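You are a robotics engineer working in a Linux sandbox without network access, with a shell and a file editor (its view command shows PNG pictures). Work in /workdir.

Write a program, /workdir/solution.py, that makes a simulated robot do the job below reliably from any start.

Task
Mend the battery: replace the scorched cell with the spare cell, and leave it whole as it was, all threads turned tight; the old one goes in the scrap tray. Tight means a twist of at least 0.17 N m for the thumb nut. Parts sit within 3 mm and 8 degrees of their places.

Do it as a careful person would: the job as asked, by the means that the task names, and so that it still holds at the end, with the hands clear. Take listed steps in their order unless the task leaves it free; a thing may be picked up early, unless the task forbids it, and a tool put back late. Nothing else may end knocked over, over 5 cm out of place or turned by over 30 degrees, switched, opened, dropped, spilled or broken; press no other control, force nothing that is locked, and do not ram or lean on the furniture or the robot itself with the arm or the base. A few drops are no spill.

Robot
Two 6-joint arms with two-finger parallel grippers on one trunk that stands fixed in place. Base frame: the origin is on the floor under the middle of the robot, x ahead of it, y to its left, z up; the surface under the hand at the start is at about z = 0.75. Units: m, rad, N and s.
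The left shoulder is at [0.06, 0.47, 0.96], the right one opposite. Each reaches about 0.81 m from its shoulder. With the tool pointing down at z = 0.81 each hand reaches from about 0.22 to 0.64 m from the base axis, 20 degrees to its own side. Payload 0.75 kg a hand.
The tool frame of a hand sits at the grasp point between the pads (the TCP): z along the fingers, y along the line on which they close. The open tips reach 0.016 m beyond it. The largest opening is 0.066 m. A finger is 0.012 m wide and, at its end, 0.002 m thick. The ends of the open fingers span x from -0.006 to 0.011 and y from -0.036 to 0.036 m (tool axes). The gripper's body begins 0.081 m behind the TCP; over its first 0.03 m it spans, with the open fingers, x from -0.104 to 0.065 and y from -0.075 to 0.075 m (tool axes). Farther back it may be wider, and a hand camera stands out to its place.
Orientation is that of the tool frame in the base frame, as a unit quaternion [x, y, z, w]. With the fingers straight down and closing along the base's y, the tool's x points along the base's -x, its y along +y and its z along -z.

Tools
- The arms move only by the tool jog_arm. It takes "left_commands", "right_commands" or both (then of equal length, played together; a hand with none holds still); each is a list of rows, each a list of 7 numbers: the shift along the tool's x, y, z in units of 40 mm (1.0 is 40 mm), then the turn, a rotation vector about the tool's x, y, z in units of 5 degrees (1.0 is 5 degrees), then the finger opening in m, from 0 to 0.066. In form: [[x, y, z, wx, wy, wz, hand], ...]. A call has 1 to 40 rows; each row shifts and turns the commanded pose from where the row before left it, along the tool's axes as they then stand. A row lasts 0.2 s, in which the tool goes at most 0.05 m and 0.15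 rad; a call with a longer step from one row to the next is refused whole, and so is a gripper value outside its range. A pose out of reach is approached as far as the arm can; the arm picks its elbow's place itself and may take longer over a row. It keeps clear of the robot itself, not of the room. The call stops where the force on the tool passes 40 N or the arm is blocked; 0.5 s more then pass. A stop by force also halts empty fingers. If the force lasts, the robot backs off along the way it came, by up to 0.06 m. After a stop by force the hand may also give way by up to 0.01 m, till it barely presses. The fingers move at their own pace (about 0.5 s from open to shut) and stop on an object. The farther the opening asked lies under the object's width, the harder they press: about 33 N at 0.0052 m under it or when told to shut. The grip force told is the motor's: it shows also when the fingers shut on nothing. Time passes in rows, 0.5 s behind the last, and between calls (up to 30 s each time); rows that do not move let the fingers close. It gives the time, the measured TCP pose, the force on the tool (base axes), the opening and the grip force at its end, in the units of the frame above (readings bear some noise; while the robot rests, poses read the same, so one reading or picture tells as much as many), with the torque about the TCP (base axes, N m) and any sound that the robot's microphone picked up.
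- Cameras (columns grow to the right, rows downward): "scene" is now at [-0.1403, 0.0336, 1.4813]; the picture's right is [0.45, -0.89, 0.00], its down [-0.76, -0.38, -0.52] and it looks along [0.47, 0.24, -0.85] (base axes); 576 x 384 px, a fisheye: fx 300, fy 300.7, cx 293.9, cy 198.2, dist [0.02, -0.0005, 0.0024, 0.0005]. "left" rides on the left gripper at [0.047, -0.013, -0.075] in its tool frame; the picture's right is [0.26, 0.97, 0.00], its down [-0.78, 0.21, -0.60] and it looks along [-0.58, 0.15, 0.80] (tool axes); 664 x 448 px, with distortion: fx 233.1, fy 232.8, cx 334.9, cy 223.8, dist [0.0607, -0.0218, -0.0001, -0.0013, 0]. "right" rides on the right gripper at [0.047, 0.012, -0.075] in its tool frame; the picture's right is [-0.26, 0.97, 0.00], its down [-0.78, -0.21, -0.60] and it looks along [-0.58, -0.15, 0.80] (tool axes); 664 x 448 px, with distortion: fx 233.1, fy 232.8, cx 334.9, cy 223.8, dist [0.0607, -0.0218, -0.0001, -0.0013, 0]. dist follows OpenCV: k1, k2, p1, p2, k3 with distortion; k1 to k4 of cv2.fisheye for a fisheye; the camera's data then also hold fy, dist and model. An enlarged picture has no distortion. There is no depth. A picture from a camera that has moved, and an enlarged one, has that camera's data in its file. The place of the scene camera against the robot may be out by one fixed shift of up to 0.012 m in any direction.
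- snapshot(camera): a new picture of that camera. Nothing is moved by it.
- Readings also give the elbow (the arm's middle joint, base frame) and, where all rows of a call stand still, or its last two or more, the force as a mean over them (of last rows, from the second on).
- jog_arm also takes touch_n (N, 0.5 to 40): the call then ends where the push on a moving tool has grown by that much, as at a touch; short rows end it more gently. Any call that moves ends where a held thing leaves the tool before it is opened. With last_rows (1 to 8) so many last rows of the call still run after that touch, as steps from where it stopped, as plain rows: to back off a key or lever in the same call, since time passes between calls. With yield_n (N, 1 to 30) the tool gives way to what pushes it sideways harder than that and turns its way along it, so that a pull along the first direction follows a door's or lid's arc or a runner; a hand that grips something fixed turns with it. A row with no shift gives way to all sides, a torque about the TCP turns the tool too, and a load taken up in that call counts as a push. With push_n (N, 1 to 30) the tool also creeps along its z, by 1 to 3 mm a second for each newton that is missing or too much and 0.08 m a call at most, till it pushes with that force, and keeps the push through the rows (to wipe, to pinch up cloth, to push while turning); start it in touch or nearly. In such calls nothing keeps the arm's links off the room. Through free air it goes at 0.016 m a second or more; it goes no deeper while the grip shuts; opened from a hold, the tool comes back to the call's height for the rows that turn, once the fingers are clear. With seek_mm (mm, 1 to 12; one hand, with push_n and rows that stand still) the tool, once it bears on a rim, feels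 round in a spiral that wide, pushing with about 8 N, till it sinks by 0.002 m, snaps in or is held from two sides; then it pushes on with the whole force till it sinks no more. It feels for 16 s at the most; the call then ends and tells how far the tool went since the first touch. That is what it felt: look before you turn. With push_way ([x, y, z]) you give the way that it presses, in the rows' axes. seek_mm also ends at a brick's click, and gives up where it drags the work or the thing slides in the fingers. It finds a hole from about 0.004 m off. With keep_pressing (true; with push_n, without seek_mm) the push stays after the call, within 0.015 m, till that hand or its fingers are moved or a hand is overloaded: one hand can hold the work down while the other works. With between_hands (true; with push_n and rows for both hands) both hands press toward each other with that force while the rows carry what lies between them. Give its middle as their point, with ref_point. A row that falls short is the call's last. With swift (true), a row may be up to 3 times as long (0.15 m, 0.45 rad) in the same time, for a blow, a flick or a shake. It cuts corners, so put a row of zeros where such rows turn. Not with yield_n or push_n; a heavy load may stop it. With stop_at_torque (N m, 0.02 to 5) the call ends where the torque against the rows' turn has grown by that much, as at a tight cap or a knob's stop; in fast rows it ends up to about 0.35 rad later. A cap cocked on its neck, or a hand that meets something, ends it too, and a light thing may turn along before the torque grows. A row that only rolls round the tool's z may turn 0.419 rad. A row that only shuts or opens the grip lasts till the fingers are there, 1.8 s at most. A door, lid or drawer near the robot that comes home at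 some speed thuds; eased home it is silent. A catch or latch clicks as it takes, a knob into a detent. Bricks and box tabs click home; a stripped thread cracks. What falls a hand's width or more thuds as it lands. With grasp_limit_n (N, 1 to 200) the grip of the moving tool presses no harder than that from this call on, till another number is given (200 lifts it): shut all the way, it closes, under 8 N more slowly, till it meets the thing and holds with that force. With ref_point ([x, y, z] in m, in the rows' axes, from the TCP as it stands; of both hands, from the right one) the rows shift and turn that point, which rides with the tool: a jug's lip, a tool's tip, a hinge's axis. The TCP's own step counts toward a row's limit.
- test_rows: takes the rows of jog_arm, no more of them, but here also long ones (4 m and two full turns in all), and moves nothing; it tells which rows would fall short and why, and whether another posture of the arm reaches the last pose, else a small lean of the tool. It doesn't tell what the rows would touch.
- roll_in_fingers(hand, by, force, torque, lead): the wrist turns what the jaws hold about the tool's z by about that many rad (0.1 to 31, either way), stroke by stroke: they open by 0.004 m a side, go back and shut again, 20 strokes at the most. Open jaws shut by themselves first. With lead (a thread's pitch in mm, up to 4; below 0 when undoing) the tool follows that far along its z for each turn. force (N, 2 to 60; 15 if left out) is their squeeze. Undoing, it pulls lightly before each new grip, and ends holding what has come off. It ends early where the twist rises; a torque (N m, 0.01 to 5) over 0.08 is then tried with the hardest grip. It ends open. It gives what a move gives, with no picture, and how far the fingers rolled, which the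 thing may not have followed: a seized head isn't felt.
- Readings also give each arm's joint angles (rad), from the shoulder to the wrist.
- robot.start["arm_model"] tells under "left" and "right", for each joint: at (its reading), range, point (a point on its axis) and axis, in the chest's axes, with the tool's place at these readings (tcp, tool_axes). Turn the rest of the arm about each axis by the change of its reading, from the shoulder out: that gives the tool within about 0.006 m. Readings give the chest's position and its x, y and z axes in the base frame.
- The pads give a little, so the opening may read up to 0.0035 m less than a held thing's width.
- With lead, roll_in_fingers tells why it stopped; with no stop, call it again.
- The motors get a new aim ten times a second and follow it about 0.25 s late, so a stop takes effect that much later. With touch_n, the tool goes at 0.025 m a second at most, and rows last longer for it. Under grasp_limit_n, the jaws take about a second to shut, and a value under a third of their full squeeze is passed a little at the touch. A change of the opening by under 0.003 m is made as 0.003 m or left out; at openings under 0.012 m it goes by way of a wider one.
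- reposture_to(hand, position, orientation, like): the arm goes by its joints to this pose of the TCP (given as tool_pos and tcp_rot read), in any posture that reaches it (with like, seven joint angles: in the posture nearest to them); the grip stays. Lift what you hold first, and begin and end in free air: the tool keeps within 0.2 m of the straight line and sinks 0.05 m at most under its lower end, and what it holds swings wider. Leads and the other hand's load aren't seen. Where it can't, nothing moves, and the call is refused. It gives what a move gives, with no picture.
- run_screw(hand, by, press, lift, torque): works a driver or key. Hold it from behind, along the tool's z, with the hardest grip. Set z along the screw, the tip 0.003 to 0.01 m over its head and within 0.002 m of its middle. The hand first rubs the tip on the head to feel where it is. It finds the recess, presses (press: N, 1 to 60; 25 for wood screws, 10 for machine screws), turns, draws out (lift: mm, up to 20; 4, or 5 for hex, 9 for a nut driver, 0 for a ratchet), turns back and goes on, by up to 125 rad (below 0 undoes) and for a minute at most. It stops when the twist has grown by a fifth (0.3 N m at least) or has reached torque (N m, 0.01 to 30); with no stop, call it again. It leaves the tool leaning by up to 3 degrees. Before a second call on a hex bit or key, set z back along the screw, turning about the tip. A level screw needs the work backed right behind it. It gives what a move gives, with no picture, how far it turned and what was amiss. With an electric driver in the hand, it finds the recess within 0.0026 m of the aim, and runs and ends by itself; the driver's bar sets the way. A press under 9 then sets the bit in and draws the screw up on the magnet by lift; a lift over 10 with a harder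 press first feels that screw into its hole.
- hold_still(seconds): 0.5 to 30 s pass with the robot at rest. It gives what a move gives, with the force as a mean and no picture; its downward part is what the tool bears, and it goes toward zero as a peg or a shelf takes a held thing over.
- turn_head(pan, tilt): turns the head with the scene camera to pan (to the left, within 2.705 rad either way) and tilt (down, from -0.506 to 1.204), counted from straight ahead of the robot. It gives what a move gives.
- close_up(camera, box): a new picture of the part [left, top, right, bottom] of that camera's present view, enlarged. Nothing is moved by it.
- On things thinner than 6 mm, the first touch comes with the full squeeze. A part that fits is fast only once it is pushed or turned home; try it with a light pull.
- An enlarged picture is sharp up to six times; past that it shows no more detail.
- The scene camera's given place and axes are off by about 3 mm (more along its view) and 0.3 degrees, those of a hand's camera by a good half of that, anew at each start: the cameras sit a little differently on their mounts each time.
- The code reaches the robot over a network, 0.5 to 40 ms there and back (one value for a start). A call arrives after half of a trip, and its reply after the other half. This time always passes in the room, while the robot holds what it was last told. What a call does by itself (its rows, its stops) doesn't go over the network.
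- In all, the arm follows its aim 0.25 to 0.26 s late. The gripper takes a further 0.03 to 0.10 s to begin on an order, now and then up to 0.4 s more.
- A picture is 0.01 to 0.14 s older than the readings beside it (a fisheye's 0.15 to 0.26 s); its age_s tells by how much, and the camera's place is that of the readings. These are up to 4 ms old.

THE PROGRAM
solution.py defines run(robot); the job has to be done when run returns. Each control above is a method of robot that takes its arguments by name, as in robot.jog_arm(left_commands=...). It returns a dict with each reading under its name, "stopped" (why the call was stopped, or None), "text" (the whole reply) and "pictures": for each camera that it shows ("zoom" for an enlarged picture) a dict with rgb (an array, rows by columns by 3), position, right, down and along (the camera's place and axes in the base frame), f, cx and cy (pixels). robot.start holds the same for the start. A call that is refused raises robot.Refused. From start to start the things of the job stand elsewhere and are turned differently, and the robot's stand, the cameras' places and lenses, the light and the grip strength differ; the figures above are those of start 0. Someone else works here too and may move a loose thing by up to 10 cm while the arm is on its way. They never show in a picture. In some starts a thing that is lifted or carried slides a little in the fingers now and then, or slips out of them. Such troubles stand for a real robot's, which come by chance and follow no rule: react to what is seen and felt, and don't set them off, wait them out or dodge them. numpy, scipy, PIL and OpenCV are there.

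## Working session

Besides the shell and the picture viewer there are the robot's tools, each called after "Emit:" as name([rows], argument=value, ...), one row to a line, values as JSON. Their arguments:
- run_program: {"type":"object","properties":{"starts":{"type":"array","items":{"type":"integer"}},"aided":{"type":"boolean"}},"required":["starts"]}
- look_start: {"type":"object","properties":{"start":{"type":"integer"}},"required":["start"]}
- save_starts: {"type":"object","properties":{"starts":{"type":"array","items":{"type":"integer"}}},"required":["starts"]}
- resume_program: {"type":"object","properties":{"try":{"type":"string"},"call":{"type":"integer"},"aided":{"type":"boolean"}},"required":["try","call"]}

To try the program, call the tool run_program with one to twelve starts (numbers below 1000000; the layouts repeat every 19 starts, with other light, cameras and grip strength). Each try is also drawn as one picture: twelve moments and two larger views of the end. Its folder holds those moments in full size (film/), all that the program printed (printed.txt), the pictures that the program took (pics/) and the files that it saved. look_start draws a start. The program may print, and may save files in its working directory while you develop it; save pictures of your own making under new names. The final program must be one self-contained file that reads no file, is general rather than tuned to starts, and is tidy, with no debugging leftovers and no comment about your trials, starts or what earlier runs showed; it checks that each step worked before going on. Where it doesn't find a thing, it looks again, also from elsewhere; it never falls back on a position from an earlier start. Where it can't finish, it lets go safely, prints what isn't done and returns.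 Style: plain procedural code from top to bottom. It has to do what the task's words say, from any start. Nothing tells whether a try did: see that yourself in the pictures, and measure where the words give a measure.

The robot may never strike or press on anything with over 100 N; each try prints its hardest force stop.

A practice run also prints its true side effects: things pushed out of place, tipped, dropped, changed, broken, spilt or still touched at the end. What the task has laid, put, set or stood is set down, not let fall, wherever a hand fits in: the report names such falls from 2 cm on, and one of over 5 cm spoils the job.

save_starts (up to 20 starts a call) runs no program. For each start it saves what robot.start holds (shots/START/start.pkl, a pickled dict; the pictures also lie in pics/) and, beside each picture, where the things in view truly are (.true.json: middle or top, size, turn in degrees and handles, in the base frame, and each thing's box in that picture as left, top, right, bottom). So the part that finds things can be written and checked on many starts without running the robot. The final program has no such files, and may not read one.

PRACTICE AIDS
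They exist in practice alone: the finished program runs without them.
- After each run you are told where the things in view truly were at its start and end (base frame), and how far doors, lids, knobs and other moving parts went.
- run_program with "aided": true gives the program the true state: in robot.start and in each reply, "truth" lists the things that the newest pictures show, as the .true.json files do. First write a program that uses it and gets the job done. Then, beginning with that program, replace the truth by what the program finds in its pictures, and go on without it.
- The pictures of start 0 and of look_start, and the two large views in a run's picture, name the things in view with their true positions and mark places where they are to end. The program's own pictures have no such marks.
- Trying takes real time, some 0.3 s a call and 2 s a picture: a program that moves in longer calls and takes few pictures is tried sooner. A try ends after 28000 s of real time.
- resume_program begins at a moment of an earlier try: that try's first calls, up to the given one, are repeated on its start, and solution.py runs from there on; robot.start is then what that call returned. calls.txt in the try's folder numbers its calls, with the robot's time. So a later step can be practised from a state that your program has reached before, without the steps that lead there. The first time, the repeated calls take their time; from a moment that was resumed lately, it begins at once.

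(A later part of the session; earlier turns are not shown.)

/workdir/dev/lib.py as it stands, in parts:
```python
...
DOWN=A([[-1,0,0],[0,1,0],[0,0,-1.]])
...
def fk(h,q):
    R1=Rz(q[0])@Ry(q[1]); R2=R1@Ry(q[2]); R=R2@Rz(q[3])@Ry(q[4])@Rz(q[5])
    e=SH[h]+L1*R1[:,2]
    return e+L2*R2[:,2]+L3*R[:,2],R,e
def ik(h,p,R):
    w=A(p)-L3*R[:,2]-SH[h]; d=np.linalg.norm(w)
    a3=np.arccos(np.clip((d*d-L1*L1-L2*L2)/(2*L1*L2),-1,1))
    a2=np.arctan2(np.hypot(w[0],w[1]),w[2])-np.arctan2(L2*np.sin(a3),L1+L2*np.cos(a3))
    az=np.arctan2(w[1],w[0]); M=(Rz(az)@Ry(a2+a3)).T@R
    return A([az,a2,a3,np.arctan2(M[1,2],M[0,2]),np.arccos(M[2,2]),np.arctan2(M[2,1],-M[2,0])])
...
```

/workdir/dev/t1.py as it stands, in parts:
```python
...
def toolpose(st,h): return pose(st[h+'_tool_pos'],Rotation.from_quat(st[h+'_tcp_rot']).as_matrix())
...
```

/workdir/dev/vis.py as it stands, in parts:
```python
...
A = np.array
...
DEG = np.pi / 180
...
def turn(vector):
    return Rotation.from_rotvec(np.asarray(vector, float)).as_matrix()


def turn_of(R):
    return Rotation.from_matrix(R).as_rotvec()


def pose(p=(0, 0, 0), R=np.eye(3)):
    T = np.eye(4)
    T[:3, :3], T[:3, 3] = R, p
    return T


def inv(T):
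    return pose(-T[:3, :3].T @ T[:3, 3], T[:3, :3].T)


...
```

```bash
cd /workdir; cat runs/011_start1/out.txt runs/011_start3/out.txt
```

```text
start 3.9 lag [ 0.14 -0.95  1.11  0.06 -0.24 -0.4 ] q [50.18 36.79 63.39  0.06 79.74 79.64] F [-7.7, -8.0, -1.4] T [-0.16, 0.22, 0.0]
still 4.6 lag [-0.01 -0.82  0.95  0.2  -0.24 -0.43] q [50.04 36.92 63.23  0.2  79.74 79.62] F [-7.3, -8.4, -1.9] T [-0.12, -0.01, 0.03]
still 5.3 lag [-0.01 -0.82  0.94  0.19 -0.24 -0.43] q [50.04 36.92 63.22  0.19 79.73 79.62] F [-7.9, -7.8, -1.7] T [-0.11, -0.02, 0.03]
still 6.0 lag [-0.01 -0.81  0.89  0.19 -0.24 -0.43] q [50.03 36.93 63.17  0.19 79.74 79.61] F [-7.0, -7.3, -1.0] T [-0.08, 0.0, 0.0]
still 6.8 lag [-0.01 -0.75  0.82  0.18 -0.22 -0.43] q [50.03 37.   63.1   0.18 79.76 79.62] F [-5.8, -6.8, -0.5] T [-0.05, 0.01, 0.05]
still 7.5 lag [-0.01 -0.75  0.82  0.18 -0.22 -0.43] q [50.03 37.   63.1   0.18 79.75 79.61] F [-5.6, -6.5, -0.9] T [-0.08, 0.0, 0.02]
still 8.2 lag [-0.03 -0.72  0.77  0.25 -0.24 -0.44] q [50.01 37.02 63.05  0.25 79.73 79.6 ] F [-4.6, -6.4, -0.7] T [-0.11, 0.0, 0.04]
still 9.0 lag [-0.03 -0.72  0.76  0.25 -0.25 -0.44] q [50.01 37.03 63.04  0.25 79.72 79.6 ] F [-5.4, -6.4, -0.3] T [-0.08, 0.0, 0.02]
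still 9.7 lag [-0.04 -0.71  0.75  0.25 -0.26 -0.44] q [50.   37.04 63.03  0.25 79.72 79.6 ] F [-4.1, -6.5, -0.7] T [-0.08, -0.01, 0.05]
tiny 10.6 lag [-0.04 -0.7   0.74  0.25 -0.27 -0.45] q [50.   37.04 63.02  0.25 79.71 79.6 ] F [-4.9, -5.6, -0.9] T [-0.05, 0.02, 0.04]
tiny 11.6 lag [-0.04 -0.68  0.69  0.25 -0.25 -0.45] q [50.   37.06 62.97  0.25 79.72 79.6 ] F [-4.7, -5.3, -0.8] T [-0.05, -0.02, 0.03]
tiny 12.5 lag [-0.05 -0.68  0.7   0.24 -0.26 -0.45] q [50.   37.07 62.97  0.24 79.71 79.59] F [-3.8, -4.1, -0.2] T [-0.05, 0.0, 0.02]
tiny 13.4 lag [-0.04 -0.67  0.69  0.25 -0.27 -0.45] q [50.   37.07 62.97  0.25 79.71 79.6 ] F [-4.3, -5.3, -0.2] T [-0.05, 0.0, 0.02]
tiny 14.3 lag [-0.09 -0.65  0.65  0.27 -0.25 -0.47] q [49.95 37.09 62.93  0.27 79.72 79.57] F [-4.3, -4.5, -0.5] T [-0.04, -0.01, 0.03]
tiny 15.3 lag [-0.1  -0.65  0.66  0.27 -0.26 -0.47] q [49.94 37.1  62.94  0.27 79.71 79.57] F [-3.9, -3.7, -0.5] T [-0.05, -0.02, 0.01]
tiny 16.2 lag [-0.09 -0.63  0.64  0.27 -0.26 -0.47] q [49.95 37.12 62.92  0.27 79.71 79.57] F [-3.1, -5.0, -0.7] T [-0.05, -0.02, 0.04]
tiny 17.1 lag [-0.1  -0.62  0.64  0.27 -0.27 -0.47] q [49.94 37.12 62.92  0.27 79.7  79.57] F [-3.5, -3.9, -0.8] T [-0.07, -0.01, 0.02]
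tiny 18.1 lag [-0.1  -0.61  0.6   0.27 -0.25 -0.47] q [49.94 37.14 62.88  0.27 79.73 79.57] F [-3.1, -3.4, -0.4] T [-0.07, -0.01, 0.03]
tiny 19.0 lag [-0.1  -0.6   0.6   0.27 -0.27 -0.47] q [49.94 37.15 62.88  0.27 79.71 79.57] F [-4.4, -4.1, 0.5] T [-0.08, -0.02, 0.03]
tiny 19.9 lag [-0.1  -0.59  0.6   0.27 -0.27 -0.47] q [49.94 37.15 62.88  0.27 79.7  79.57] F [-3.0, -2.7, 0.5] T [-0.07, -0.02, 0.02]
tiny 20.9 lag [-0.1  -0.59  0.6   0.27 -0.27 -0.47] q [49.94 37.15 62.88  0.27 79.7  79.57] F [-2.1, -2.1, 0.3] T [-0.04, -0.03, 0.05]
0.05 21.8 lag [-0.16 -0.59  0.61  0.26 -0.28 -0.47] q [49.94 37.16 62.89  0.26 79.69 79.57] F [-5.0, -6.2, -1.6] T [0.05, -0.07, 0.03]
0.05 22.7 lag [-0.19 -0.5   0.27  0.28 -0.12 -0.41] q [49.95 37.24 62.55  0.28 79.86 79.63] F [-8.3, -9.8, -3.0] T [0.14, -0.16, 0.0]
0.05 23.6 lag [-0.2  -0.5   0.27  0.29 -0.13 -0.45] q [50.   37.25 62.54  0.29 79.85 79.59] F [-3.8, -5.8, -1.9] T [0.19, -0.09, 0.02]
0.05 24.6 lag [-0.2  -0.4   0.06  0.29  0.03 -0.36] q [50.05 37.34 62.34  0.29 80.01 79.68] F [-7.4, -9.7, -3.0] T [0.21, -0.11, 0.02]
0.05 25.5 lag [-0.22 -0.37  0.07  0.29  0.02 -0.35] q [50.07 37.37 62.35  0.29 79.99 79.69] F [-6.6, -8.0, -1.8] T [0.11, -0.06, 0.03]
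0.05 26.4 lag [-0.19 -0.31 -0.03  0.27  0.08 -0.25] q [50.16 37.44 62.25  0.27 80.05 79.79] F [-0.8, -1.1, 1.8] T [-0.08, 0.09, -0.02]
0.05 27.4 lag [-0.13 -0.3  -0.01  0.27  0.07 -0.14] q [50.26 37.44 62.27  0.27 80.04 79.9 ] F [-3.4, -4.7, 0.1] T [0.02, 0.07, 0.03]
0.05 28.3 lag [-0.17 -0.31 -0.02  0.29  0.04 -0.14] q [50.27 37.44 62.26  0.29 80.02 79.91] F [-7.2, -9.6, -1.8] T [0.21, -0.14, 0.0]
0.05 29.2 lag [-0.22 -0.3  -0.04  0.3   0.03 -0.14] q [50.27 37.44 62.23  0.3  80.01 79.91] F [-7.7, -8.7, -3.0] T [0.19, -0.13, -0.03]
0.05 30.2 lag [-0.27 -0.29 -0.1   0.29  0.05 -0.14] q [50.27 37.46 62.18  0.29 80.03 79.91] F [-6.5, -9.0, -1.1] T [0.15, -0.13, -0.01]
0.05 31.1 lag [-0.32 -0.27 -0.14  0.3   0.09 -0.36] q [50.28 37.47 62.14  0.3  80.07 79.68] F [-6.7, -7.9, -1.9] T [0.2, -0.13, -0.05]
0.05 32.0 lag [-0.28 -0.24 -0.21  0.33  0.13 -0.32] q [50.37 37.5  62.07  0.33 80.1  79.72] F [-6.9, -8.6, -2.2] T [0.2, -0.1, -0.02]
0.05 33.0 lag [-0.29 -0.2  -0.28  0.29  0.14 -0.31] q [50.4  37.55 62.    0.29 80.12 79.74] F [-5.4, -7.9, -1.2] T [0.18, -0.12, -0.01]
0.05 33.9 lag [-0.21 -0.22 -0.27  0.26  0.15 -0.36] q [50.53 37.52 62.    0.26 80.13 79.69] F [-4.8, -7.4, 0.0] T [0.09, -0.04, 0.01]
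0.05 34.8 lag [-0.26 -0.22 -0.28  0.27  0.15 -0.35] q [50.54 37.53 62.    0.27 80.12 79.69] F [-4.4, -7.4, -0.3] T [0.05, -0.05, 0.0]
0.05 35.7 lag [-0.1  -0.17 -0.32  0.29  0.16 -0.13] q [50.75 37.57 61.96  0.29 80.13 79.91] F [-4.9, -6.6, -1.2] T [0.15, -0.1, 0.03]
0.05 36.7 lag [-0.13 -0.16 -0.35  0.26  0.19 -0.12] q [50.76 37.58 61.93  0.26 80.17 79.92] F [-4.5, -5.8, -0.9] T [0.18, -0.06, 0.0]
0.05 37.6 lag [-0.14 -0.07 -0.47  0.22  0.26 -0.11] q [50.8  37.67 61.81  0.22 80.24 79.94] F [-4.0, -5.3, -1.0] T [0.15, -0.12, 0.01]
0.05 38.5 lag [-0.19 -0.07 -0.47  0.22  0.26 -0.11] q [50.8  37.68 61.81  0.22 80.23 79.94] F [-3.4, -4.9, -0.5] T [0.13, -0.07, 0.04]
0.05 39.5 lag [-0.24 -0.06 -0.47  0.22  0.25 -0.11] q [50.8  37.68 61.81  0.22 80.23 79.94] F [-3.0, -5.2, -0.3] T [0.07, -0.06, 0.04]
0.3 40.4 lag [-0.28 -0.11 -0.41  0.24  0.22 -0.2 ] q [51.06 37.64 61.87  0.24 80.2  79.84] F [-5.0, -5.4, -1.4] T [0.17, -0.1, -0.02]
0.3 41.3 lag [-0.28 -0.06 -0.46  0.29  0.3  -0.23] q [51.37 37.69 61.82  0.29 80.28 79.81] F [0.4, -0.6, 1.1] T [0.12, -0.04, -0.07]
0.3 42.2 lag [-0.14 -0.05 -0.47  0.21  0.31  0.02] q [51.8  37.7  61.81  0.21 80.29 80.06] F [-0.7, -0.8, 0.8] T [0.14, -0.03, 0.0]
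0.3 43.2 lag [-0.21 -0.05 -0.43  0.23  0.31 -0.  ] q [52.03 37.69 61.85  0.23 80.29 80.04] F [2.6, 2.8, 2.1] T [0.12, -0.01, -0.02]
0.3 44.1 lag [-0.17 -0.03 -0.43  0.18  0.32 -0.01] q [52.37 37.71 61.85  0.18 80.29 80.04] F [-1.1, -1.3, 0.3] T [0.17, -0.06, 0.02]
0.3 45.0 lag [-0.16 -0.01 -0.43  0.18  0.31  0.03] q [52.68 37.73 61.85  0.18 80.29 80.07] F [-1.1, -0.8, 0.0] T [0.14, -0.1, 0.04]
0.3 46.0 lag [-0.27 -0.01 -0.42  0.28  0.26 -0.05] q [52.87 37.74 61.86  0.28 80.24 79.99] F [2.7, 3.5, 2.8] T [-0.2, 0.09, 0.0]
0.3 46.9 lag [-0.12  0.01 -0.25 -0.12  0.15 -0.03] q [53.32 37.75 62.03 -0.12 80.12 80.01] F [3.1, 3.9, 2.8] T [-0.19, 0.19, -0.01]
0.3 47.8 lag [-0.18  0.03 -0.16  0.07 -0.01 -0.12] q [53.57 37.78 62.12  0.07 79.97 79.92] F [1.5, 1.0, 1.7] T [-0.13, 0.02, 0.02]
0.3 48.8 lag [-0.18 -0.02 -0.11  0.06 -0.01 -0.09] q [53.87 37.73 62.17  0.06 79.97 79.95] F [4.0, 4.3, 2.6] T [-0.16, 0.09, 0.05]
0.3 49.7 lag [-0.23  0.07  0.06  0.09 -0.01 -0.1 ] q [54.11 37.82 62.34  0.09 79.96 79.95] F [2.6, 4.5, 1.6] T [-0.15, 0.04, -0.03]
0.3 50.6 lag [-0.29  0.02  0.12  0.12 -0.03 -0.09] q [54.36 37.76 62.4   0.12 79.95 79.95] F [1.6, 2.2, 1.2] T [-0.08, 0.0, 0.0]
-0.3/5 52.4 lag [ 0.01  0.01  0.15  0.12 -0.05 -0.09] q [54.36 37.76 62.43  0.12 79.93 79.95] F [-2.5, -1.9, -0.1] T [-0.02, -0.01, 0.01]
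-0.3/5 54.1 lag [ 0.07  0.05  0.12  0.11 -0.02 -0.32] q [54.11 37.79 62.4   0.11 79.95 79.72] F [-1.6, -2.8, -1.2] T [0.03, -0.09, 0.01]
-0.3/5 55.8 lag [-0.02  0.04 -0.13  0.21  0.3  -0.34] q [53.72 37.79 62.15  0.21 80.28 79.7 ] F [-2.0, -3.9, -1.4] T [-0.02, -0.04, -0.05]
-0.3/5 57.5 lag [ 0.1   0.05 -0.14  0.04  0.11 -0.13] q [53.54 37.79 62.14  0.04 80.09 79.91] F [1.4, 2.4, 2.5] T [-0.17, 0.23, -0.01]
-0.3/5 59.3 lag [ 0.09  0.03 -0.1   0.11  0.12 -0.11] q [53.24 37.77 62.18  0.11 80.1  79.93] F [-3.7, -4.7, -2.6] T [0.11, -0.18, 0.02]
-0.3/5 61.0 lag [ 0.03  0.01 -0.11  0.12  0.11 -0.16] q [52.88 37.76 62.17  0.12 80.08 79.88] F [0.2, 1.4, 0.0] T [0.02, -0.08, 0.0]
-0.3/5 62.7 lag [-0.    0.07 -0.17  0.2   0.16 -0.35] q [52.54 37.82 62.11  0.2  80.14 79.69] F [-2.3, -4.5, -1.5] T [0.1, -0.14, 0.05]
-0.3/5 64.5 lag [-0.02  0.09 -0.21  0.23  0.18 -0.33] q [52.22 37.83 62.07  0.23 80.15 79.71] F [-5.4, -7.2, -2.2] T [0.17, -0.18, 0.0]
-0.3/5 66.2 lag [ 0.07  0.07 -0.07  0.11 -0.06 -0.08] q [52.01 37.82 62.21  0.11 79.92 79.96] F [2.8, 4.0, 2.0] T [-0.19, 0.21, -0.01]
-0.3/5 67.9 lag [ 0.    0.02  0.01  0.18  0.01 -0.15] q [51.65 37.77 62.29  0.18 79.98 79.9 ] F [-3.4, -3.4, -1.4] T [0.06, -0.16, -0.01]
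-0.3/5 69.7 lag [-0.01  0.06 -0.04  0.21  0.01 -0.31] q [51.34 37.81 62.24  0.21 79.98 79.74] F [-0.3, 0.0, 0.8] T [-0.09, -0.03, 0.02]
-0.3/5 71.4 lag [ 0.18  0.06  0.09  0.14 -0.18 -0.19] q [51.22 37.8  62.37  0.14 79.79 79.85] F [3.8, 4.2, 2.4] T [-0.13, 0.19, 0.0]
start 3.9 lag [-0.05 -0.39 -0.04  0.1   0.55 -0.52] q [49.99 37.35 62.24  0.1  80.53 79.52] F [-6.8, -7.7, -1.4] T [-0.28, 0.12, 0.05]
roll 4.8 lag [-0.05 -0.39 -0.12  0.06  0.31 -0.18] q [49.99 37.36 62.16  0.06 80.29 81.86] F [-4.7, -7.0, -1.2] T [-0.09, 0.01, 0.04]
roll 5.8 lag [-0.07 -0.36 -0.18 -0.04  0.36 -0.13] q [49.98 37.38 62.1  -0.04 80.33 83.91] F [-5.4, -7.7, -0.6] T [0.01, 0.07, -0.02]
roll 6.7 lag [-0.06 -0.33 -0.18  0.05  0.12 -0.17] q [49.98 37.41 62.1   0.05 80.09 85.88] F [2.2, 1.9, 2.5] T [-0.26, 0.13, 0.02]
roll 7.6 lag [-0.09 -0.28 -0.23  0.08  0.28 -0.04] q [49.95 37.47 62.05  0.08 80.25 88.  ] F [-5.8, -7.5, -2.1] T [0.25, -0.14, 0.02]
roll 8.6 lag [-0.05 -0.31 -0.18  0.13  0.23 -0.5 ] q [50.   37.44 62.1   0.13 80.21 89.54] F [1.0, 0.1, 2.9] T [-0.27, 0.1, 0.0]
roll 9.5 lag [-0.02 -0.31  0.02 -0.04  0.01 -0.22] q [50.02 37.44 62.3  -0.04 79.98 91.82] F [2.2, 2.3, 2.6] T [-0.18, 0.24, -0.02]
roll 10.4 lag [-0.01 -0.3   0.04  0.    0.01 -0.42] q [50.03 37.45 62.32  0.   79.98 93.62] F [-0.7, -1.6, 0.6] T [-0.14, 0.03, 0.05]
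roll 11.3 lag [-0.02 -0.24 -0.02 -0.01  0.03 -0.35] q [50.02 37.5  62.26 -0.01 80.01 95.69] F [-1.4, -1.4, 1.3] T [-0.18, 0.03, 0.03]
roll 12.3 lag [-0.04 -0.24 -0.    0.11 -0.02 -0.52] q [50.01 37.5  62.28  0.11 79.95 97.52] F [-1.3, -0.9, 1.8] T [-0.12, 0.03, 0.02]
roll 13.2 lag [ 0.04 -0.26  0.   -0.1  -0.   -0.2 ] q [50.08 37.49 62.28 -0.1  79.97 99.85] F [-4.4, -5.8, -2.4] T [0.25, -0.1, 0.02]
roll 14.2 lag [ 0.01 -0.21 -0.03  0.01 -0.   -0.43] q [ 50.05  37.53  62.25   0.01  79.97 101.61] F [-1.0, -1.8, 1.1] T [-0.18, 0.08, 0.04]
roll 15.1 lag [ 0.06 -0.25  0.   -0.05 -0.02 -0.27] q [ 50.1   37.5   62.28  -0.05  79.95 103.77] F [-1.6, -0.7, 1.8] T [-0.15, 0.09, 0.01]
j4 16.0 lag [ 0.01 -0.21  0.03 -0.02 -0.22 -0.29] q [ 50.06  37.54  62.31  -0.02  79.96 103.75] F [2.5, 4.7, 3.2] T [-0.23, 0.15, 0.03]
j4 17.0 lag [ 0.02 -0.2   0.04  0.   -0.08  0.22] q [ 50.07  37.55  62.32   0.    80.29 104.26] F [-2.4, -3.5, -1.3] T [0.22, -0.07, 0.03]
j4 17.9 lag [ 0.04 -0.19  0.04 -0.02 -0.26  0.16] q [ 50.08  37.55  62.32  -0.02  80.32 104.21] F [-2.3, -3.8, -0.7] T [0.19, -0.13, 0.05]
j4 18.8 lag [ 0.03 -0.19  0.03  0.01 -0.26  0.16] q [ 50.07  37.56  62.31   0.01  80.51 104.2 ] F [-2.2, -2.0, -0.7] T [0.26, -0.14, 0.0]
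j4 19.8 lag [ 0.04 -0.19  0.03 -0.04 -0.36  0.17] q [ 50.08  37.56  62.31  -0.04  80.62 104.21] F [-0.5, -1.1, -0.1] T [0.24, -0.14, 0.02]
j4 20.7 lag [ 0.03 -0.17 -0.   -0.03 -0.14  0.16] q [ 50.08  37.57  62.28  -0.03  81.03 104.21] F [-4.0, -3.6, -1.7] T [0.27, -0.18, 0.04]
j4 21.6 lag [ 0.03 -0.18  0.04 -0.03 -0.38  0.16] q [ 50.08  37.56  62.32  -0.03  81.   104.21] F [1.9, 3.3, 1.6] T [0.11, -0.03, -0.03]
j4 22.6 lag [ 0.04 -0.18  0.03 -0.03 -0.11  0.17] q [ 50.08  37.56  62.31  -0.03  81.46 104.21] F [-2.9, -4.0, -1.3] T [0.27, -0.13, 0.01]
j4 23.5 lag [ 0.03 -0.15  0.01 -0.02 -0.3   0.16] q [ 50.08  37.6   62.29  -0.02  81.47 104.21] F [-1.3, -1.4, -0.7] T [0.22, -0.09, 0.0]
j4 24.4 lag [ 0.04 -0.14 -0.04  0.01 -0.12  0.16] q [ 50.08  37.61  62.24   0.01  81.85 104.21] F [-1.9, -2.9, -0.4] T [0.2, -0.12, -0.03]
j4 25.4 lag [ 0.04 -0.15  0.01 -0.   -0.32  0.17] q [ 50.09  37.6   62.29  -0.    81.86 104.21] F [2.3, 2.9, 1.8] T [0.1, -0.03, 0.01]
j4 26.3 lag [ 0.02 -0.14  0.04  0.01 -0.32  0.18] q [ 50.06  37.6   62.32   0.01  82.05 104.22] F [-1.7, -2.1, -0.7] T [0.25, -0.17, 0.02]
j3 27.2 lag [ 0.02 -0.14  0.05 -0.19 -0.33  0.18] q [ 50.06  37.61  62.33   0.01  82.04 104.22] F [-2.5, -3.2, -0.5] T [0.24, -0.13, 0.02]
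j3 28.2 lag [ 0.02 -0.12  0.03 -0.23 -0.13  0.1 ] q [ 50.07  37.62  62.31   0.17  82.25 104.15] F [-0.6, -1.4, 0.0] T [0.08, -0.17, 0.0]
j3 29.1 lag [ 0.02 -0.12  0.03 -0.4  -0.05  0.1 ] q [ 50.06  37.63  62.31   0.2   82.33 104.14] F [-4.3, -5.0, -2.2] T [0.19, -0.25, 0.01]
j3 30.0 lag [ 0.01 -0.13  0.05 -0.11 -0.06  0.06] q [ 50.05  37.61  62.33   0.69  82.31 104.1 ] F [1.4, 1.7, 1.1] T [-0.11, 0.04, 0.02]
j3 31.0 lag [ 0.01 -0.12  0.06 -0.31 -0.08  0.06] q [ 50.05  37.62  62.34   0.69  82.3  104.1 ] F [1.9, 1.0, 1.4] T [-0.13, 0.04, 0.02]
j3 31.9 lag [ 0.01 -0.11  0.07 -0.45 -0.05  0.06] q [ 50.05  37.63  62.35   0.75  82.32 104.1 ] F [0.3, 0.3, 0.3] T [-0.12, 0.02, 0.0]
j3 32.8 lag [ 0.01 -0.09  0.17 -0.11 -0.13  0.06] q [ 50.05  37.65  62.44   1.29  82.24 104.11] F [0.3, 0.5, -0.5] T [0.02, -0.07, 0.01]
j3 33.8 lag [ 0.01 -0.09  0.16 -0.23 -0.13  0.06] q [ 50.05  37.65  62.44   1.37  82.25 104.1 ] F [-1.1, -1.3, -0.4] T [0.03, -0.1, 0.04]
j3 34.7 lag [ 0.02 -0.09  0.16 -0.42 -0.13  0.06] q [ 50.06  37.65  62.44   1.38  82.25 104.11] F [-1.4, -0.9, -0.6] T [0.02, -0.16, 0.04]
j3 35.6 lag [ 0.01 -0.09  0.17 -0.   -0.13  0.08] q [ 50.05  37.66  62.45   2.    82.25 104.13] F [-1.5, -0.6, 0.0] T [-0.12, 0.01, 0.03]
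j3 36.6 lag [ 0.01 -0.08  0.18 -0.2  -0.13  0.08] q [ 50.05  37.66  62.46   2.    82.24 104.13] F [1.5, 1.6, 0.3] T [-0.14, -0.01, 0.0]
j3 37.5 lag [ 0.04 -0.08  0.18 -0.39 -0.13  0.09] q [ 50.08  37.66  62.46   2.01  82.24 104.14] F [-1.2, -1.6, -1.1] T [0.03, -0.09, 0.03]
j2 38.4 lag [ 0.06 -0.09  0.05 -0.38 -0.14  0.1 ] q [ 50.1   37.66  62.53   2.02  82.24 104.15] F [3.7, 4.7, 2.6] T [-0.23, 0.06, 0.02]
j2 39.4 lag [ 0.07 -0.09 -0.13 -0.19  0.04  0.1 ] q [ 50.11  37.65  62.55   2.21  82.42 104.14] F [-3.4, -4.9, -1.8] T [0.18, -0.24, -0.01]
j2 40.3 lag [ 0.08 -0.09 -0.32 -0.19  0.04  0.1 ] q [ 50.12  37.66  62.56   2.21  82.42 104.14] F [3.5, 3.8, 2.2] T [-0.07, 0.02, 0.03]
j2 41.2 lag [ 0.07 -0.07 -0.1  -0.18 -0.08  0.09] q [ 50.11  37.67  62.98   2.22  82.3  104.13] F [3.2, 3.8, 2.9] T [-0.26, 0.15, 0.06]
j2 42.2 lag [ 0.04 -0.09 -0.14  0.01 -0.08  0.06] q [ 50.08  37.65  63.14   2.41  82.3  104.11] F [-2.1, -2.8, -1.0] T [0.17, -0.23, 0.0]
j2 43.1 lag [ 0.04 -0.09 -0.32  0.01 -0.07  0.06] q [ 50.08  37.65  63.16   2.41  82.3  104.11] F [2.8, 3.6, 1.2] T [-0.01, -0.08, -0.02]
j2 44.0 lag [ 0.03 -0.08 -0.42 -0.01 -0.06  0.06] q [ 50.07  37.66  63.26   2.39  82.31 104.1 ] F [1.9, 2.4, 1.8] T [0.18, -0.07, 0.01]
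j2 45.0 lag [ 0.04 -0.08 -0.23 -0.05 -0.05  0.06] q [ 50.08  37.66  63.65   2.35  82.33 104.11] F [3.0, 2.9, 3.9] T [-0.12, 0.22, 0.01]
j2 45.9 lag [ 0.06 -0.06  0.11 -0.01 -0.28  0.06] q [ 50.1   37.68  64.19   2.39  82.09 104.11] F [2.5, 4.2, 1.7] T [-0.18, 0.23, 0.03]
j2 46.9 lag [ 0.16 -0.   -0.1  -0.21 -0.25  0.22] q [ 50.2   37.74  64.18   2.19  82.13 104.26] F [3.8, 3.2, 1.7] T [0.03, 0.1, 0.04]
j2 47.8 lag [ 0.12 -0.01 -0.29 -0.01 -0.11  0.18] q [ 50.17  37.74  64.19   2.39  82.27 104.22] F [1.8, 3.5, 1.2] T [0.13, -0.17, -0.03]
j2 48.7 lag [ 0.11 -0.07 -0.12  0.   -0.13  0.21] q [ 50.15  37.68  64.55   2.4   82.25 104.26] F [3.1, 4.0, 2.2] T [-0.12, -0.02, -0.01]
0.3 nostill 49.5 lag [ 0.08 -0.06 -0.03 -0.27 -0.15  0.24] q [ 50.42  37.69  64.65   2.13  82.22 104.28] F [1.1, 1.3, 0.3] T [0.04, 0.04, -0.05]
0.3 nostill 50.2 lag [-0.06 -0.06  0.01 -0.19 -0.14  0.08] q [ 50.58  37.69  64.69   2.21  82.24 104.12] F [2.0, 1.8, 1.3] T [-0.05, -0.06, 0.01]
0.3 nostill 50.9 lag [-0.06 -0.06  0.03 -0.21 -0.15  0.1 ] q [ 50.88  37.68  64.71   2.19  82.23 104.14] F [0.9, 0.9, 0.0] T [-0.03, -0.08, 0.03]
0.3 nostill 51.6 lag [-0.06 -0.04 -0.02 -0.18 -0.1   0.05] q [ 51.19  37.7   64.66   2.22  82.28 104.1 ] F [-2.9, -3.4, -1.3] T [0.11, -0.19, 0.02]
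0.3 nostill 52.4 lag [-0.09 -0.09  0.03 -0.15 -0.16  0.19] q [ 51.45  37.66  64.71   2.25  82.22 104.23] F [-2.4, -3.7, -1.1] T [0.1, -0.14, 0.03]
0.3 nostill 53.1 lag [-0.12  0.   -0.08 -0.13 -0.12  0.17] q [ 51.72  37.75  64.6    2.27  82.26 104.21] F [-0.3, 0.5, 1.0] T [0.02, -0.13, -0.01]
0.3 nostill 53.9 lag [-0.17 -0.08 -0.02 -0.14 -0.16  0.19] q [ 51.98  37.67  64.66   2.26  82.22 104.23] F [0.6, 0.0, 0.9] T [-0.05, -0.09, -0.01]
0.3 nostill 54.6 lag [-0.09 -0.03 -0.04 -0.14 -0.17  0.17] q [ 52.35  37.72  64.64   2.26  82.21 104.22] F [-0.5, -1.8, -1.4] T [0.05, -0.12, -0.01]
0.3 nostill 55.3 lag [-0.13 -0.   -0.06 -0.11 -0.11  0.18] q [ 52.62  37.74  64.62   2.29  82.27 104.22] F [-3.3, -4.6, -1.1] T [0.09, -0.17, -0.01]
0.3 nostill 56.0 lag [-0.18 -0.04 -0.05 -0.1  -0.14  0.11] q [ 52.86  37.71  64.63   2.3   82.23 104.15] F [-3.2, -4.4, -1.3] T [0.12, -0.15, -0.01]
0.3 nostill 56.8 lag [ 0.02  0.   -0.16 -0.3   0.04  0.18] q [ 53.36  37.75  64.52   2.1   82.42 104.23] F [-4.4, -7.4, -3.1] T [0.26, -0.12, 0.01]
0.3 nostill 57.5 lag [-0.15 -0.04 -0.1  -0.3   0.01  0.13] q [ 53.5   37.7   64.58   2.1   82.39 104.17] F [-1.1, -1.4, -0.2] T [-0.06, -0.04, 0.0]
```

```bash
cd /workdir; cat > dev/fr.py <<'EOF'
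import sys; sys.path.insert(0,'/workdir/dev')
import lib,pickle,numpy as np
from vis import *
from t1 import toolpose
np.set_printoptions(precision=3,suppress=True,linewidth=220)
for st in (1,3,5):
  s0=pickle.load(open(f'shots/{st}/start.pkl','rb'))
  D=pickle.load(open(f'runs/010_start{st}/fr.pkl','rb'))
  for h in ('left','right'):
    T0=toolpose(s0,h); print(st,h,T0[:3,3],turn_of(T0[:3,:3]@lib.DOWN.T)/DEG,s0[h+'_joint angles'],s0[h+'_contact_force'],s0[h+'_wrist_torque'])
    n=46 if (st,h) in((1,'right'),(5,'right')) else 92
    if (st,h)==(5,'left'): continue
    aims=[pose(*lib.fk(h,d[h][0])[:2]) for d in D[:n]]; m=A([d[h][1] for d in D[:n]])
    for name,B in (('read',T0),('nominal',pose(T0[:3,3],lib.DOWN))):
      for quant in (0,1,2):
        c=[]
        for T in aims:
            T=B@inv(T0)@T; p=T[:3,3]; R=T[:3,:3]
            if quant>=1: R=turn(np.round(turn_of(R),2))
            if quant>=2: p=np.round(p,3)
            c.append(lib.ik(h,p,R))
        lag=(m-A(c))[1:]/DEG; dm=np.diff(m,axis=0)/DEG; out=[]
        for j in (0,2,3,4,5):
            up=dm[:,j]>.15; dn=dm[:,j]<-.15
            out.append('%5.2f %5.2f (%.3f)'%(lag[up,j].mean(),lag[dn,j].mean(),np.sqrt((lag[up,j].var()+lag[dn,j].var())/2)))
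        print('   %8s'%name,quant,' | '.join(out))
EOF
python3 dev/fr.py
```

```text
1 left [0.328 0.135 1.011] [0.573 0.344 0.   ] [0.897, 0.253, 0.0, 1.4, 0.0, 1.503, 0.897] [-0.3, -0.1, 0.2] [-0.03, -0.04, -0.01]
       read 0 -0.10  0.25 (0.140) | -0.51 -0.03 (0.217) | -0.72 -0.53 (0.200) |  0.05  0.38 (0.220) |  0.43  0.53 (0.216)
       read 1 -0.11  0.25 (0.159) | -0.54 -0.02 (0.229) | -0.74 -0.45 (0.251) |  0.09  0.35 (0.284) |  0.36  0.57 (0.296)
       read 2 -0.11  0.24 (0.167) | -0.54 -0.04 (0.233) | -0.74 -0.45 (0.252) |  0.10  0.35 (0.298) |  0.34  0.56 (0.304)
    nominal 0 -0.16  0.19 (0.135) | -0.78 -0.31 (0.253) | -0.32 -0.14 (0.178) |  0.91  1.24 (0.231) |  0.14  0.25 (0.218)
    nominal 1 -0.16  0.19 (0.140) | -0.78 -0.31 (0.277) | -0.33 -0.14 (0.255) |  0.84  1.25 (0.303) |  0.18  0.27 (0.296)
    nominal 2 -0.16  0.18 (0.142) | -0.76 -0.29 (0.284) | -0.33 -0.14 (0.255) |  0.83  1.24 (0.315) |  0.16  0.28 (0.289)
1 right [ 0.263 -0.122  1.079] [-0.458  0.344  0.   ] [1.042, 0.159, 0.0, 1.304, 0.0, 1.689, 1.04] [-0.3, -0.2, 0.3] [-0.04, 0.01, 0.01]
       read 0 -0.21 -0.03 (0.099) | -0.35  0.32 (0.288) |  0.06  0.22 (0.133) | -0.08  0.27 (0.227) | -0.44 -0.05 (0.189)
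       read 1 -0.18 -0.04 (0.129) | -0.34  0.29 (0.347) |  0.07  0.23 (0.198) | -0.15  0.22 (0.262) | -0.45 -0.10 (0.251)
       read 2 -0.18 -0.05 (0.135) | -0.32  0.31 (0.354) |  0.07  0.23 (0.197) | -0.16  0.23 (0.283) | -0.46 -0.10 (0.250)
    nominal 0 -0.20 -0.03 (0.098) | -0.49  0.16 (0.296) |  0.04  0.21 (0.127) |  0.47  0.80 (0.230) | -0.42 -0.04 (0.191)
    nominal 1 -0.22  0.00 (0.106) | -0.44  0.16 (0.292) |  0.08  0.18 (0.191) |  0.50  0.70 (0.284) | -0.43 -0.06 (0.205)
    nominal 2 -0.22  0.01 (0.112) | -0.43  0.15 (0.271) |  0.08  0.18 (0.191) |  0.50  0.72 (0.289) | -0.43 -0.07 (0.202)
3 left [0.329 0.131 0.984] [ 0.573  0.458 -0.229] [0.901, 0.278, 0.0, 1.454, 0.0, 1.424, 0.897] [0.0, 0.8, -0.5] [-0.02, 0.01, 0.02]
       read 0 -0.16  0.10 (0.099) | -0.43  0.13 (0.374) | -0.10  0.11 (0.139) |  0.14  0.34 (0.215) | -0.20 -0.03 (0.207)
       read 1 -0.14  0.08 (0.114) | -0.44  0.18 (0.443) | -0.08  0.08 (0.206) |  0.16  0.30 (0.316) | -0.17 -0.04 (0.275)
       read 2 -0.14  0.08 (0.122) | -0.42  0.13 (0.493) | -0.08  0.08 (0.206) |  0.18  0.30 (0.346) | -0.17 -0.04 (0.277)
    nominal 0 -0.18  0.08 (0.090) | -1.09 -0.60 (0.616) | -0.02  0.20 (0.136) |  1.15  1.35 (0.229) | -0.02  0.16 (0.208)
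    nominal 1 -0.20  0.08 (0.103) | -1.03 -0.48 (0.588) | -0.01  0.27 (0.220) |  1.07  1.34 (0.276) | -0.01  0.16 (0.286)
    nominal 2 -0.21  0.08 (0.112) | -1.04 -0.51 (0.593) | -0.01  0.27 (0.220) |  1.07  1.34 (0.275) | -0.01  0.15 (0.290)
3 right [ 0.317 -0.159  1.084] [-0.458  0.344  0.   ] [0.881, 0.164, 0.0, 1.281, 0.0, 1.707, 0.88] [-0.5, 0.0, -0.4] [0.02, -0.02, 0.02]
       read 0 -0.18  0.01 (0.102) | -0.38 -0.11 (0.302) |  0.11  0.33 (0.133) |  0.04  0.35 (0.225) | -0.25 -0.06 (0.146)
       read 1 -0.16  0.01 (0.120) | -0.36 -0.20 (0.372) |  0.08  0.29 (0.163) |  0.04  0.35 (0.318) | -0.26 -0.03 (0.173)
       read 2 -0.16  0.01 (0.132) | -0.35 -0.17 (0.371) |  0.08  0.29 (0.163) |  0.04  0.36 (0.325) | -0.26 -0.03 (0.180)
    nominal 0 -0.14  0.05 (0.097) | -0.72 -0.39 (0.220) | -0.02  0.20 (0.136) |  0.64  0.98 (0.206) | -0.22 -0.02 (0.145)
    nominal 1 -0.13  0.05 (0.111) | -0.75 -0.38 (0.291) | -0.03  0.24 (0.179) |  0.69  0.93 (0.310) | -0.24  0.03 (0.181)
    nominal 2 -0.13  0.05 (0.112) | -0.78 -0.38 (0.303) | -0.03  0.24 (0.179) |  0.70  0.95 (0.314) | -0.23  0.03 (0.191)
5 left [0.388 0.158 0.984] [0.573 0.458 0.   ] [0.761, 0.346, 0.0, 1.354, 0.0, 1.457, 0.761] [-0.1, 0.3, -0.1] [0.02, 0.02, -0.04]
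5 right [ 0.342 -0.092  1.015] [-0.688  0.573  0.   ] [0.93, 0.412, 0.0, 1.148, 0.0, 1.597, 0.929] [0.5, -0.2, -0.2] [-0.03, -0.01, 0.03]
       read 0 -0.41 -0.12 (0.137) | -0.16  0.84 (0.157) |  0.24  0.38 (0.128) | -0.44 -0.01 (0.138) | -0.40 -0.29 (0.201)
       read 1 -0.38 -0.12 (0.161) | -0.15  0.87 (0.207) |  0.24  0.41 (0.172) | -0.43 -0.04 (0.181) | -0.40 -0.36 (0.196)
       read 2 -0.38 -0.13 (0.174) | -0.13  0.83 (0.242) |  0.25  0.41 (0.173) | -0.43 -0.03 (0.186) | -0.38 -0.37 (0.200)
    nominal 0 -0.25  0.04 (0.138) | -1.47 -0.53 (0.153) |  0.06  0.19 (0.119) |  0.97  1.40 (0.137) | -0.27 -0.14 (0.204)
    nominal 1 -0.25  0.03 (0.167) | -1.48 -0.52 (0.204) |  0.04  0.25 (0.155) |  1.03  1.37 (0.209) | -0.28 -0.21 (0.198)
    nominal 2 -0.24  0.03 (0.163) | -1.41 -0.54 (0.221) |  0.04  0.25 (0.155) |  1.04  1.36 (0.221) | -0.27 -0.22 (0.224)
```

```bash
cd /workdir; cat > dev/fr.py <<'EOF'
import sys; sys.path.insert(0,'/workdir/dev')
import lib,pickle,numpy as np, itertools
from vis import *
from t1 import toolpose
np.set_printoptions(precision=3,suppress=True,linewidth=220)
reps={'none':lambda r:r,'rotvec':lambda r:Rotation.from_rotvec(np.round(r.as_rotvec(),2)),
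 'euler':lambda r:Rotation.from_euler('xyz',np.round(r.as_euler('xyz'),2)),
 'q005':lambda r:Rotation.from_quat(np.round(r.as_quat()*2,2)),
 'q004':lambda r:Rotation.from_quat(np.round(r.as_quat()*2.5,2)),
 'mat':lambda r:Rotation.from_matrix(np.round(r.as_matrix(),2)),
 'eul.5':lambda r:Rotation.from_euler('xyz',np.round(r.as_euler('xyz',degrees=True)*2)/2,degrees=True)}
for st,h in ((3,'left'),(3,'right'),(1,'left')):
    s0=pickle.load(open(f'shots/{st}/start.pkl','rb'))
    D=pickle.load(open(f'runs/010_start{st}/fr.pkl','rb')); T0=toolpose(s0,h)
    aims=[inv(T0)@pose(*lib.fk(h,d[h][0])[:2]) for d in D]; m=A([d[h][1] for d in D])
    rel=Rotation.from_matrix([T[:3,:3] for T in aims])
    Rm=Rotation.from_matrix([lib.fk(h,q)[1] for q in m]); dm=np.r_[np.zeros((1,6)),np.diff(m,axis=0)]/DEG
    ax=A([np.linalg.inv(A([turn_of(lib.fk(h,q+1e-5*np.eye(6)[j])[1]@lib.fk(h,q)[1].T)/1e-5 for j in (3,4,5)]).T) for q in m])
    for name,f in reps.items():
        res=[]
        for d in itertools.product(np.arange(-.6,.61,.12),repeat=3):
            Rc=f(Rotation.from_matrix(turn(A(d)*DEG)@lib.DOWN)*rel)
            e=np.einsum('nij,nj->ni',ax,(Rm*Rc.inv()).as_rotvec())/DEG; v=[]
            for k,j in ((0,3),(2,5)):
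                for part in (slice(1,46),slice(47,92)):
                    for s in (1,-1): v.append(e[part][dm[part,j]*s>.1,k].var())
            res.append((np.sqrt(np.mean(v)),d))
        res.sort(); print(st,h,name,res[0][0].round(3),A(res[0][1]),np.median([r[0] for r in res]).round(3))
EOF
time python3 dev/fr.py
```

```text
3 left none 0.163 [-0.36  0.36  0.36] 0.165
3 left rotvec 0.181 [0.12 0.36 0.  ] 0.213
3 left euler 0.201 [ 0.6   0.48 -0.36] 0.242
3 left q005 0.21 [-0.24 -0.36 -0.24] 0.248
3 left q004 0.189 [-0.48  0.48  0.36] 0.218
3 left mat 0.198 [-0.12  0.   -0.12] 0.228
3 left eul.5 0.177 [ 0.48  0.36 -0.24] 0.229
3 right none 0.149 [0.6  0.6  0.48] 0.152
3 right rotvec 0.152 [ 0.36  0.6  -0.36] 0.187
3 right euler 0.182 [-0.6   0.6   0.48] 0.22
3 right q005 0.187 [0.12 0.   0.24] 0.224
3 right q004 0.168 [-0.48  0.6  -0.6 ] 0.198
3 right mat 0.16 [0.   0.   0.36] 0.206
3 right eul.5 0.164 [ 0.12  0.36 -0.48] 0.204
1 left none 0.185 [ 0.6 -0.6 -0.6] 0.193
1 left rotvec 0.209 [-0.6  -0.6  -0.24] 0.244
1 left euler 0.226 [ 0.12 -0.48 -0.6 ] 0.271
1 left q005 0.221 [ 0.48  0.   -0.6 ] 0.272
1 left q004 0.212 [-0.6  -0.36 -0.24] 0.246
1 left mat 0.204 [-0.36 -0.48  0.48] 0.247
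1 left eul.5 0.223 [ 0.6  -0.6  -0.12] 0.261
real	0m12.838s
user	0m12.868s
sys	0m0.032s
```

```bash
cd /workdir; cat > dev/q.py <<'EOF'
import sys; sys.path.insert(0,'/workdir/dev')
import lib,pickle,numpy as np,json,glob
from vis import *
from t1 import toolpose
np.set_printoptions(precision=3,suppress=True,linewidth=220)
s=pickle.load(open('shots/0/start.pkl','rb')); print([k for k in s]); 
for h in ('left','right'):
    m=s['arm_model'][h]; print(h,{k:v for k,v in m.items() if k!='joints'} if isinstance(m,dict) else '')
    for j in (m['joints'] if isinstance(m,dict) and 'joints' in m else m): print('  ',j)
for st in range(19):
    s=pickle.load(open(f'shots/{st}/start.pkl','rb'))
    th={}
    for f in glob.glob(f'shots/{st}/pics/*.true.json'):
        for t in json.load(open(f))['things']: th[t['name']]=t
    p=th['battery pack holder']['centre']
    lf=[t for n,t in th.items() if 'leaf' in n or 'manual' in n or 'instr' in n]
    print(st,p[:2],s['chest position'],A(s['chest axes'])[0],A(s['left_tool_pos']),A(s['right_tool_pos']),s['left_finger_gap'],[(t['name'],A(t['centre'])-p,t['yaw'],t['size']) for t in lf], {k:th['spare cell'][k] for k in('yaw','tilt')} if 'spare cell' in th else None)
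EOF
python3 dev/q.py
```

```text
['stopped', 'text', 'time', 'left_tool_pos', 'left_tcp_rot', 'left_contact_force', 'left_wrist_torque', 'left_finger_gap', 'left_grip_force', 'left_joint angles', 'left_elbow', 'right_tool_pos', 'right_tcp_rot', 'right_contact_force', 'right_wrist_torque', 'right_finger_gap', 'right_grip_force', 'right_joint angles', 'right_elbow', 'chest position', 'chest axes', 'head pan, tilt', 'pictures', 'arm_model']
left {'at': [1.04929, 0.23702, 0.0, 1.24285, 0.00017, 1.67621, 1.04755], 'range': [[-3.05433, 3.05433], [-1.81514, 1.22173], [0.0, 0.0], [0.03491, 3.10669], [-3.05433, 3.05433], [-1.8326, 2.19911], [-3.05433, 3.05433]], 'point': [[0.06, 0.47, -0.048], [0.06, 0.47, 0.0], [0.06, 0.47, 0.0], [0.1239, 0.3587, 0.2776], [0.2232, 0.186, 0.2958], [0.2728, 0.0997, 0.3048], [0.272, 0.101, 0.2001]], 'axis': [[0.0, 0.0, -1.0], [0.8671, 0.4982, 0.0], [0.0, 0.0, 0.0], [0.8671, 0.4982, 0.0], [-0.4961, 0.8635, -0.0908], [0.8671, 0.4982, -0.0001], [0.0074, -0.0126, 0.9999]], 'slides': [False, False, False, False, False, False, False], 'tcp': [0.2714, 0.1022, 0.1051], 'tool_axes': [[-1.0, 0.0009, 0.0066], [0.001, 0.9999, 0.0126], [-0.0066, 0.0126, -0.9999]]}
   at
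   range
   point
   axis
   slides
   tcp
   tool_axes
right {'at': [1.04388, 0.19495, 0.0, 1.22505, 0.00087, 1.73346, 1.04318], 'range': [[-3.05433, 3.05433], [-1.81514, 1.22173], [0.0, 0.0], [0.03491, 3.10669], [-3.05433, 3.05433], [-1.8326, 2.19911], [-3.05433, 3.05433]], 'point': [[0.06, -0.47, -0.0481], [0.06, -0.47, 0.0], [0.06, -0.47, 0.0], [0.1186, -0.3693, 0.2828], [0.218, -0.1984, 0.3128], [0.2677, -0.1129, 0.3279], [0.267, -0.1139, 0.2231]], 'axis': [[0.0, 0.0, 1.0], [-0.8644, 0.5029, 0.0], [0.0, 0.0, 0.0], [-0.8644, 0.5029, 0.0], [0.4971, 0.8546, 0.1502], [-0.8644, 0.5027, 0.0009], [-0.0067, -0.0097, -0.9999]], 'slides': [False, False, False, False, False, False, False], 'tcp': [0.2665, -0.1149, 0.1281], 'tool_axes': [[-1.0, -0.0001, 0.0059], [-0.0001, 1.0, -0.0097], [-0.0059, -0.0097, -0.9999]]}
   at
   range
   point
   axis
   slides
   tcp
   tool_axes
0 [0.4, -0.11] [0.0, -0.0, 0.9601] [ 1. -0.  0.] [0.271 0.102 1.065] [ 0.266 -0.115  1.088] 0.0659 [] {'yaw': -173.0, 'tilt': 0}
1 [0.35, -0.06] [-0.0001, -0.0, 0.9601] [1. 0. 0.] [0.328 0.135 1.011] [ 0.263 -0.122  1.079] 0.0659 [] {'yaw': -102.0, 'tilt': 0}
2 [0.45, -0.06] [0.0, 0.0, 0.9601] [ 1. -0.  0.] [0.312 0.167 1.11 ] [ 0.335 -0.114  0.985] 0.0659 [('battery pack leaflet', array([-0.021, -0.407,  0.082]), -96.0, [0.42, 0.193, 0.265])] {'yaw': 120.0, 'tilt': 0}
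3 [0.4, -0.06] [-0.0001, 0.0001, 0.9602] [ 1. -0.  0.] [0.329 0.131 0.984] [ 0.317 -0.159  1.084] 0.066 [] {'yaw': -70.0, 'tilt': 0}
4 [0.35, -0.06] [-0.0, -0.0001, 0.9601] [ 1. -0.  0.] [0.314 0.166 1.09 ] [ 0.338 -0.106  0.985] 0.0659 [] {'yaw': -179.0, 'tilt': 0}
5 [0.45, -0.06] [-0.0, 0.0001, 0.96] [ 1. -0.  0.] [0.388 0.158 0.984] [ 0.342 -0.092  1.015] 0.0661 [] {'yaw': -81.0, 'tilt': 0}
6 [0.35, -0.16] [-0.0, 0.0001, 0.9599] [ 1. -0.  0.] [0.353 0.025 1.004] [ 0.383 -0.365  1.074] 0.0659 [('battery pack leaflet', array([-0.038, -0.424,  0.082]), -83.0, [0.42, 0.193, 0.265])] {'yaw': -159.0, 'tilt': 0}
7 [0.45, -0.01] [0.0001, 0.0001, 0.9599] [1. 0. 0.] [0.422 0.298 1.021] [ 0.346 -0.074  0.984] 0.0659 [] {'yaw': -93.0, 'tilt': 86}
8 [0.4, -0.01] [0.0001, -0.0001, 0.96] [1. 0. 0.] [0.306 0.18  1.08 ] [ 0.349 -0.058  1.005] 0.0661 [] {'yaw': 47.0, 'tilt': 0}
9 [0.4, -0.06] [0.0001, 0.0, 0.9598] [ 1. -0.  0.] [0.319 0.154 1.049] [ 0.325 -0.14   1.058] 0.066 [('battery pack leaflet', array([-0.024, -0.437,  0.082]), -94.0, [0.42, 0.193, 0.265])] {'yaw': 91.0, 'tilt': 90}
10 [0.45, -0.11] [-0.0, 0.0, 0.96] [1. 0. 0.] [0.326 0.14  1.054] [ 0.26  -0.129  1.084] 0.066 [] {'yaw': 180.0, 'tilt': 90}
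11 [0.45, -0.16] [-0.0001, 0.0001, 0.96] [ 1. -0.  0.] [0.287 0.042 1.048] [ 0.285 -0.211  1.115] 0.0659 [] {'yaw': 141.0, 'tilt': 0}
12 [0.35, -0.11] [-0.0001, 0.0001, 0.9602] [ 1. -0.  0.] [0.273 0.1   1.066] [ 0.38  -0.174  0.986] 0.0659 [] {'yaw': -96.0, 'tilt': 87}
13 [0.4, -0.21] [0.0001, -0.0, 0.96] [ 1. -0.  0.] [0.353 0.009 0.983] [ 0.317 -0.274  1.071] 0.066 [] {'yaw': -29.0, 'tilt': 0}
14 [0.4, -0.16] [-0.0001, 0.0001, 0.96] [ 1. -0.  0.] [0.342 0.092 0.985] [ 0.36  -0.214  1.062] 0.0659 [] {'yaw': 66.0, 'tilt': 0}
15 [0.35, -0.16] [-0.0001, 0.0, 0.9601] [ 1. -0.  0.] [0.351 0.044 0.983] [ 0.341 -0.242  1.083] 0.0661 [] {'yaw': -91.0, 'tilt': 90}
16 [0.45, -0.16] [0.0001, 0.0001, 0.9601] [ 1. -0.  0.] [0.345 0.079 1.019] [ 0.31  -0.172  1.102] 0.066 [] {'yaw': -17.0, 'tilt': 0}
17 [0.5, -0.11] [-0.0, -0.0001, 0.96] [1. 0. 0.] [0.337 0.108 1.017] [ 0.314 -0.729  0.994] 0.066 [('battery pack leaflet', array([-0.016, -0.469,  0.082]), -91.0, [0.42, 0.193, 0.265])] {'yaw': -13.0, 'tilt': 0}
18 [0.45, -0.11] [0.0, -0.0001, 0.96] [1. 0. 0.] [0.329 0.13  1.013] [ 0.269 -0.109  1.08 ] 0.066 [] {'yaw': 174.0, 'tilt': 0}
```

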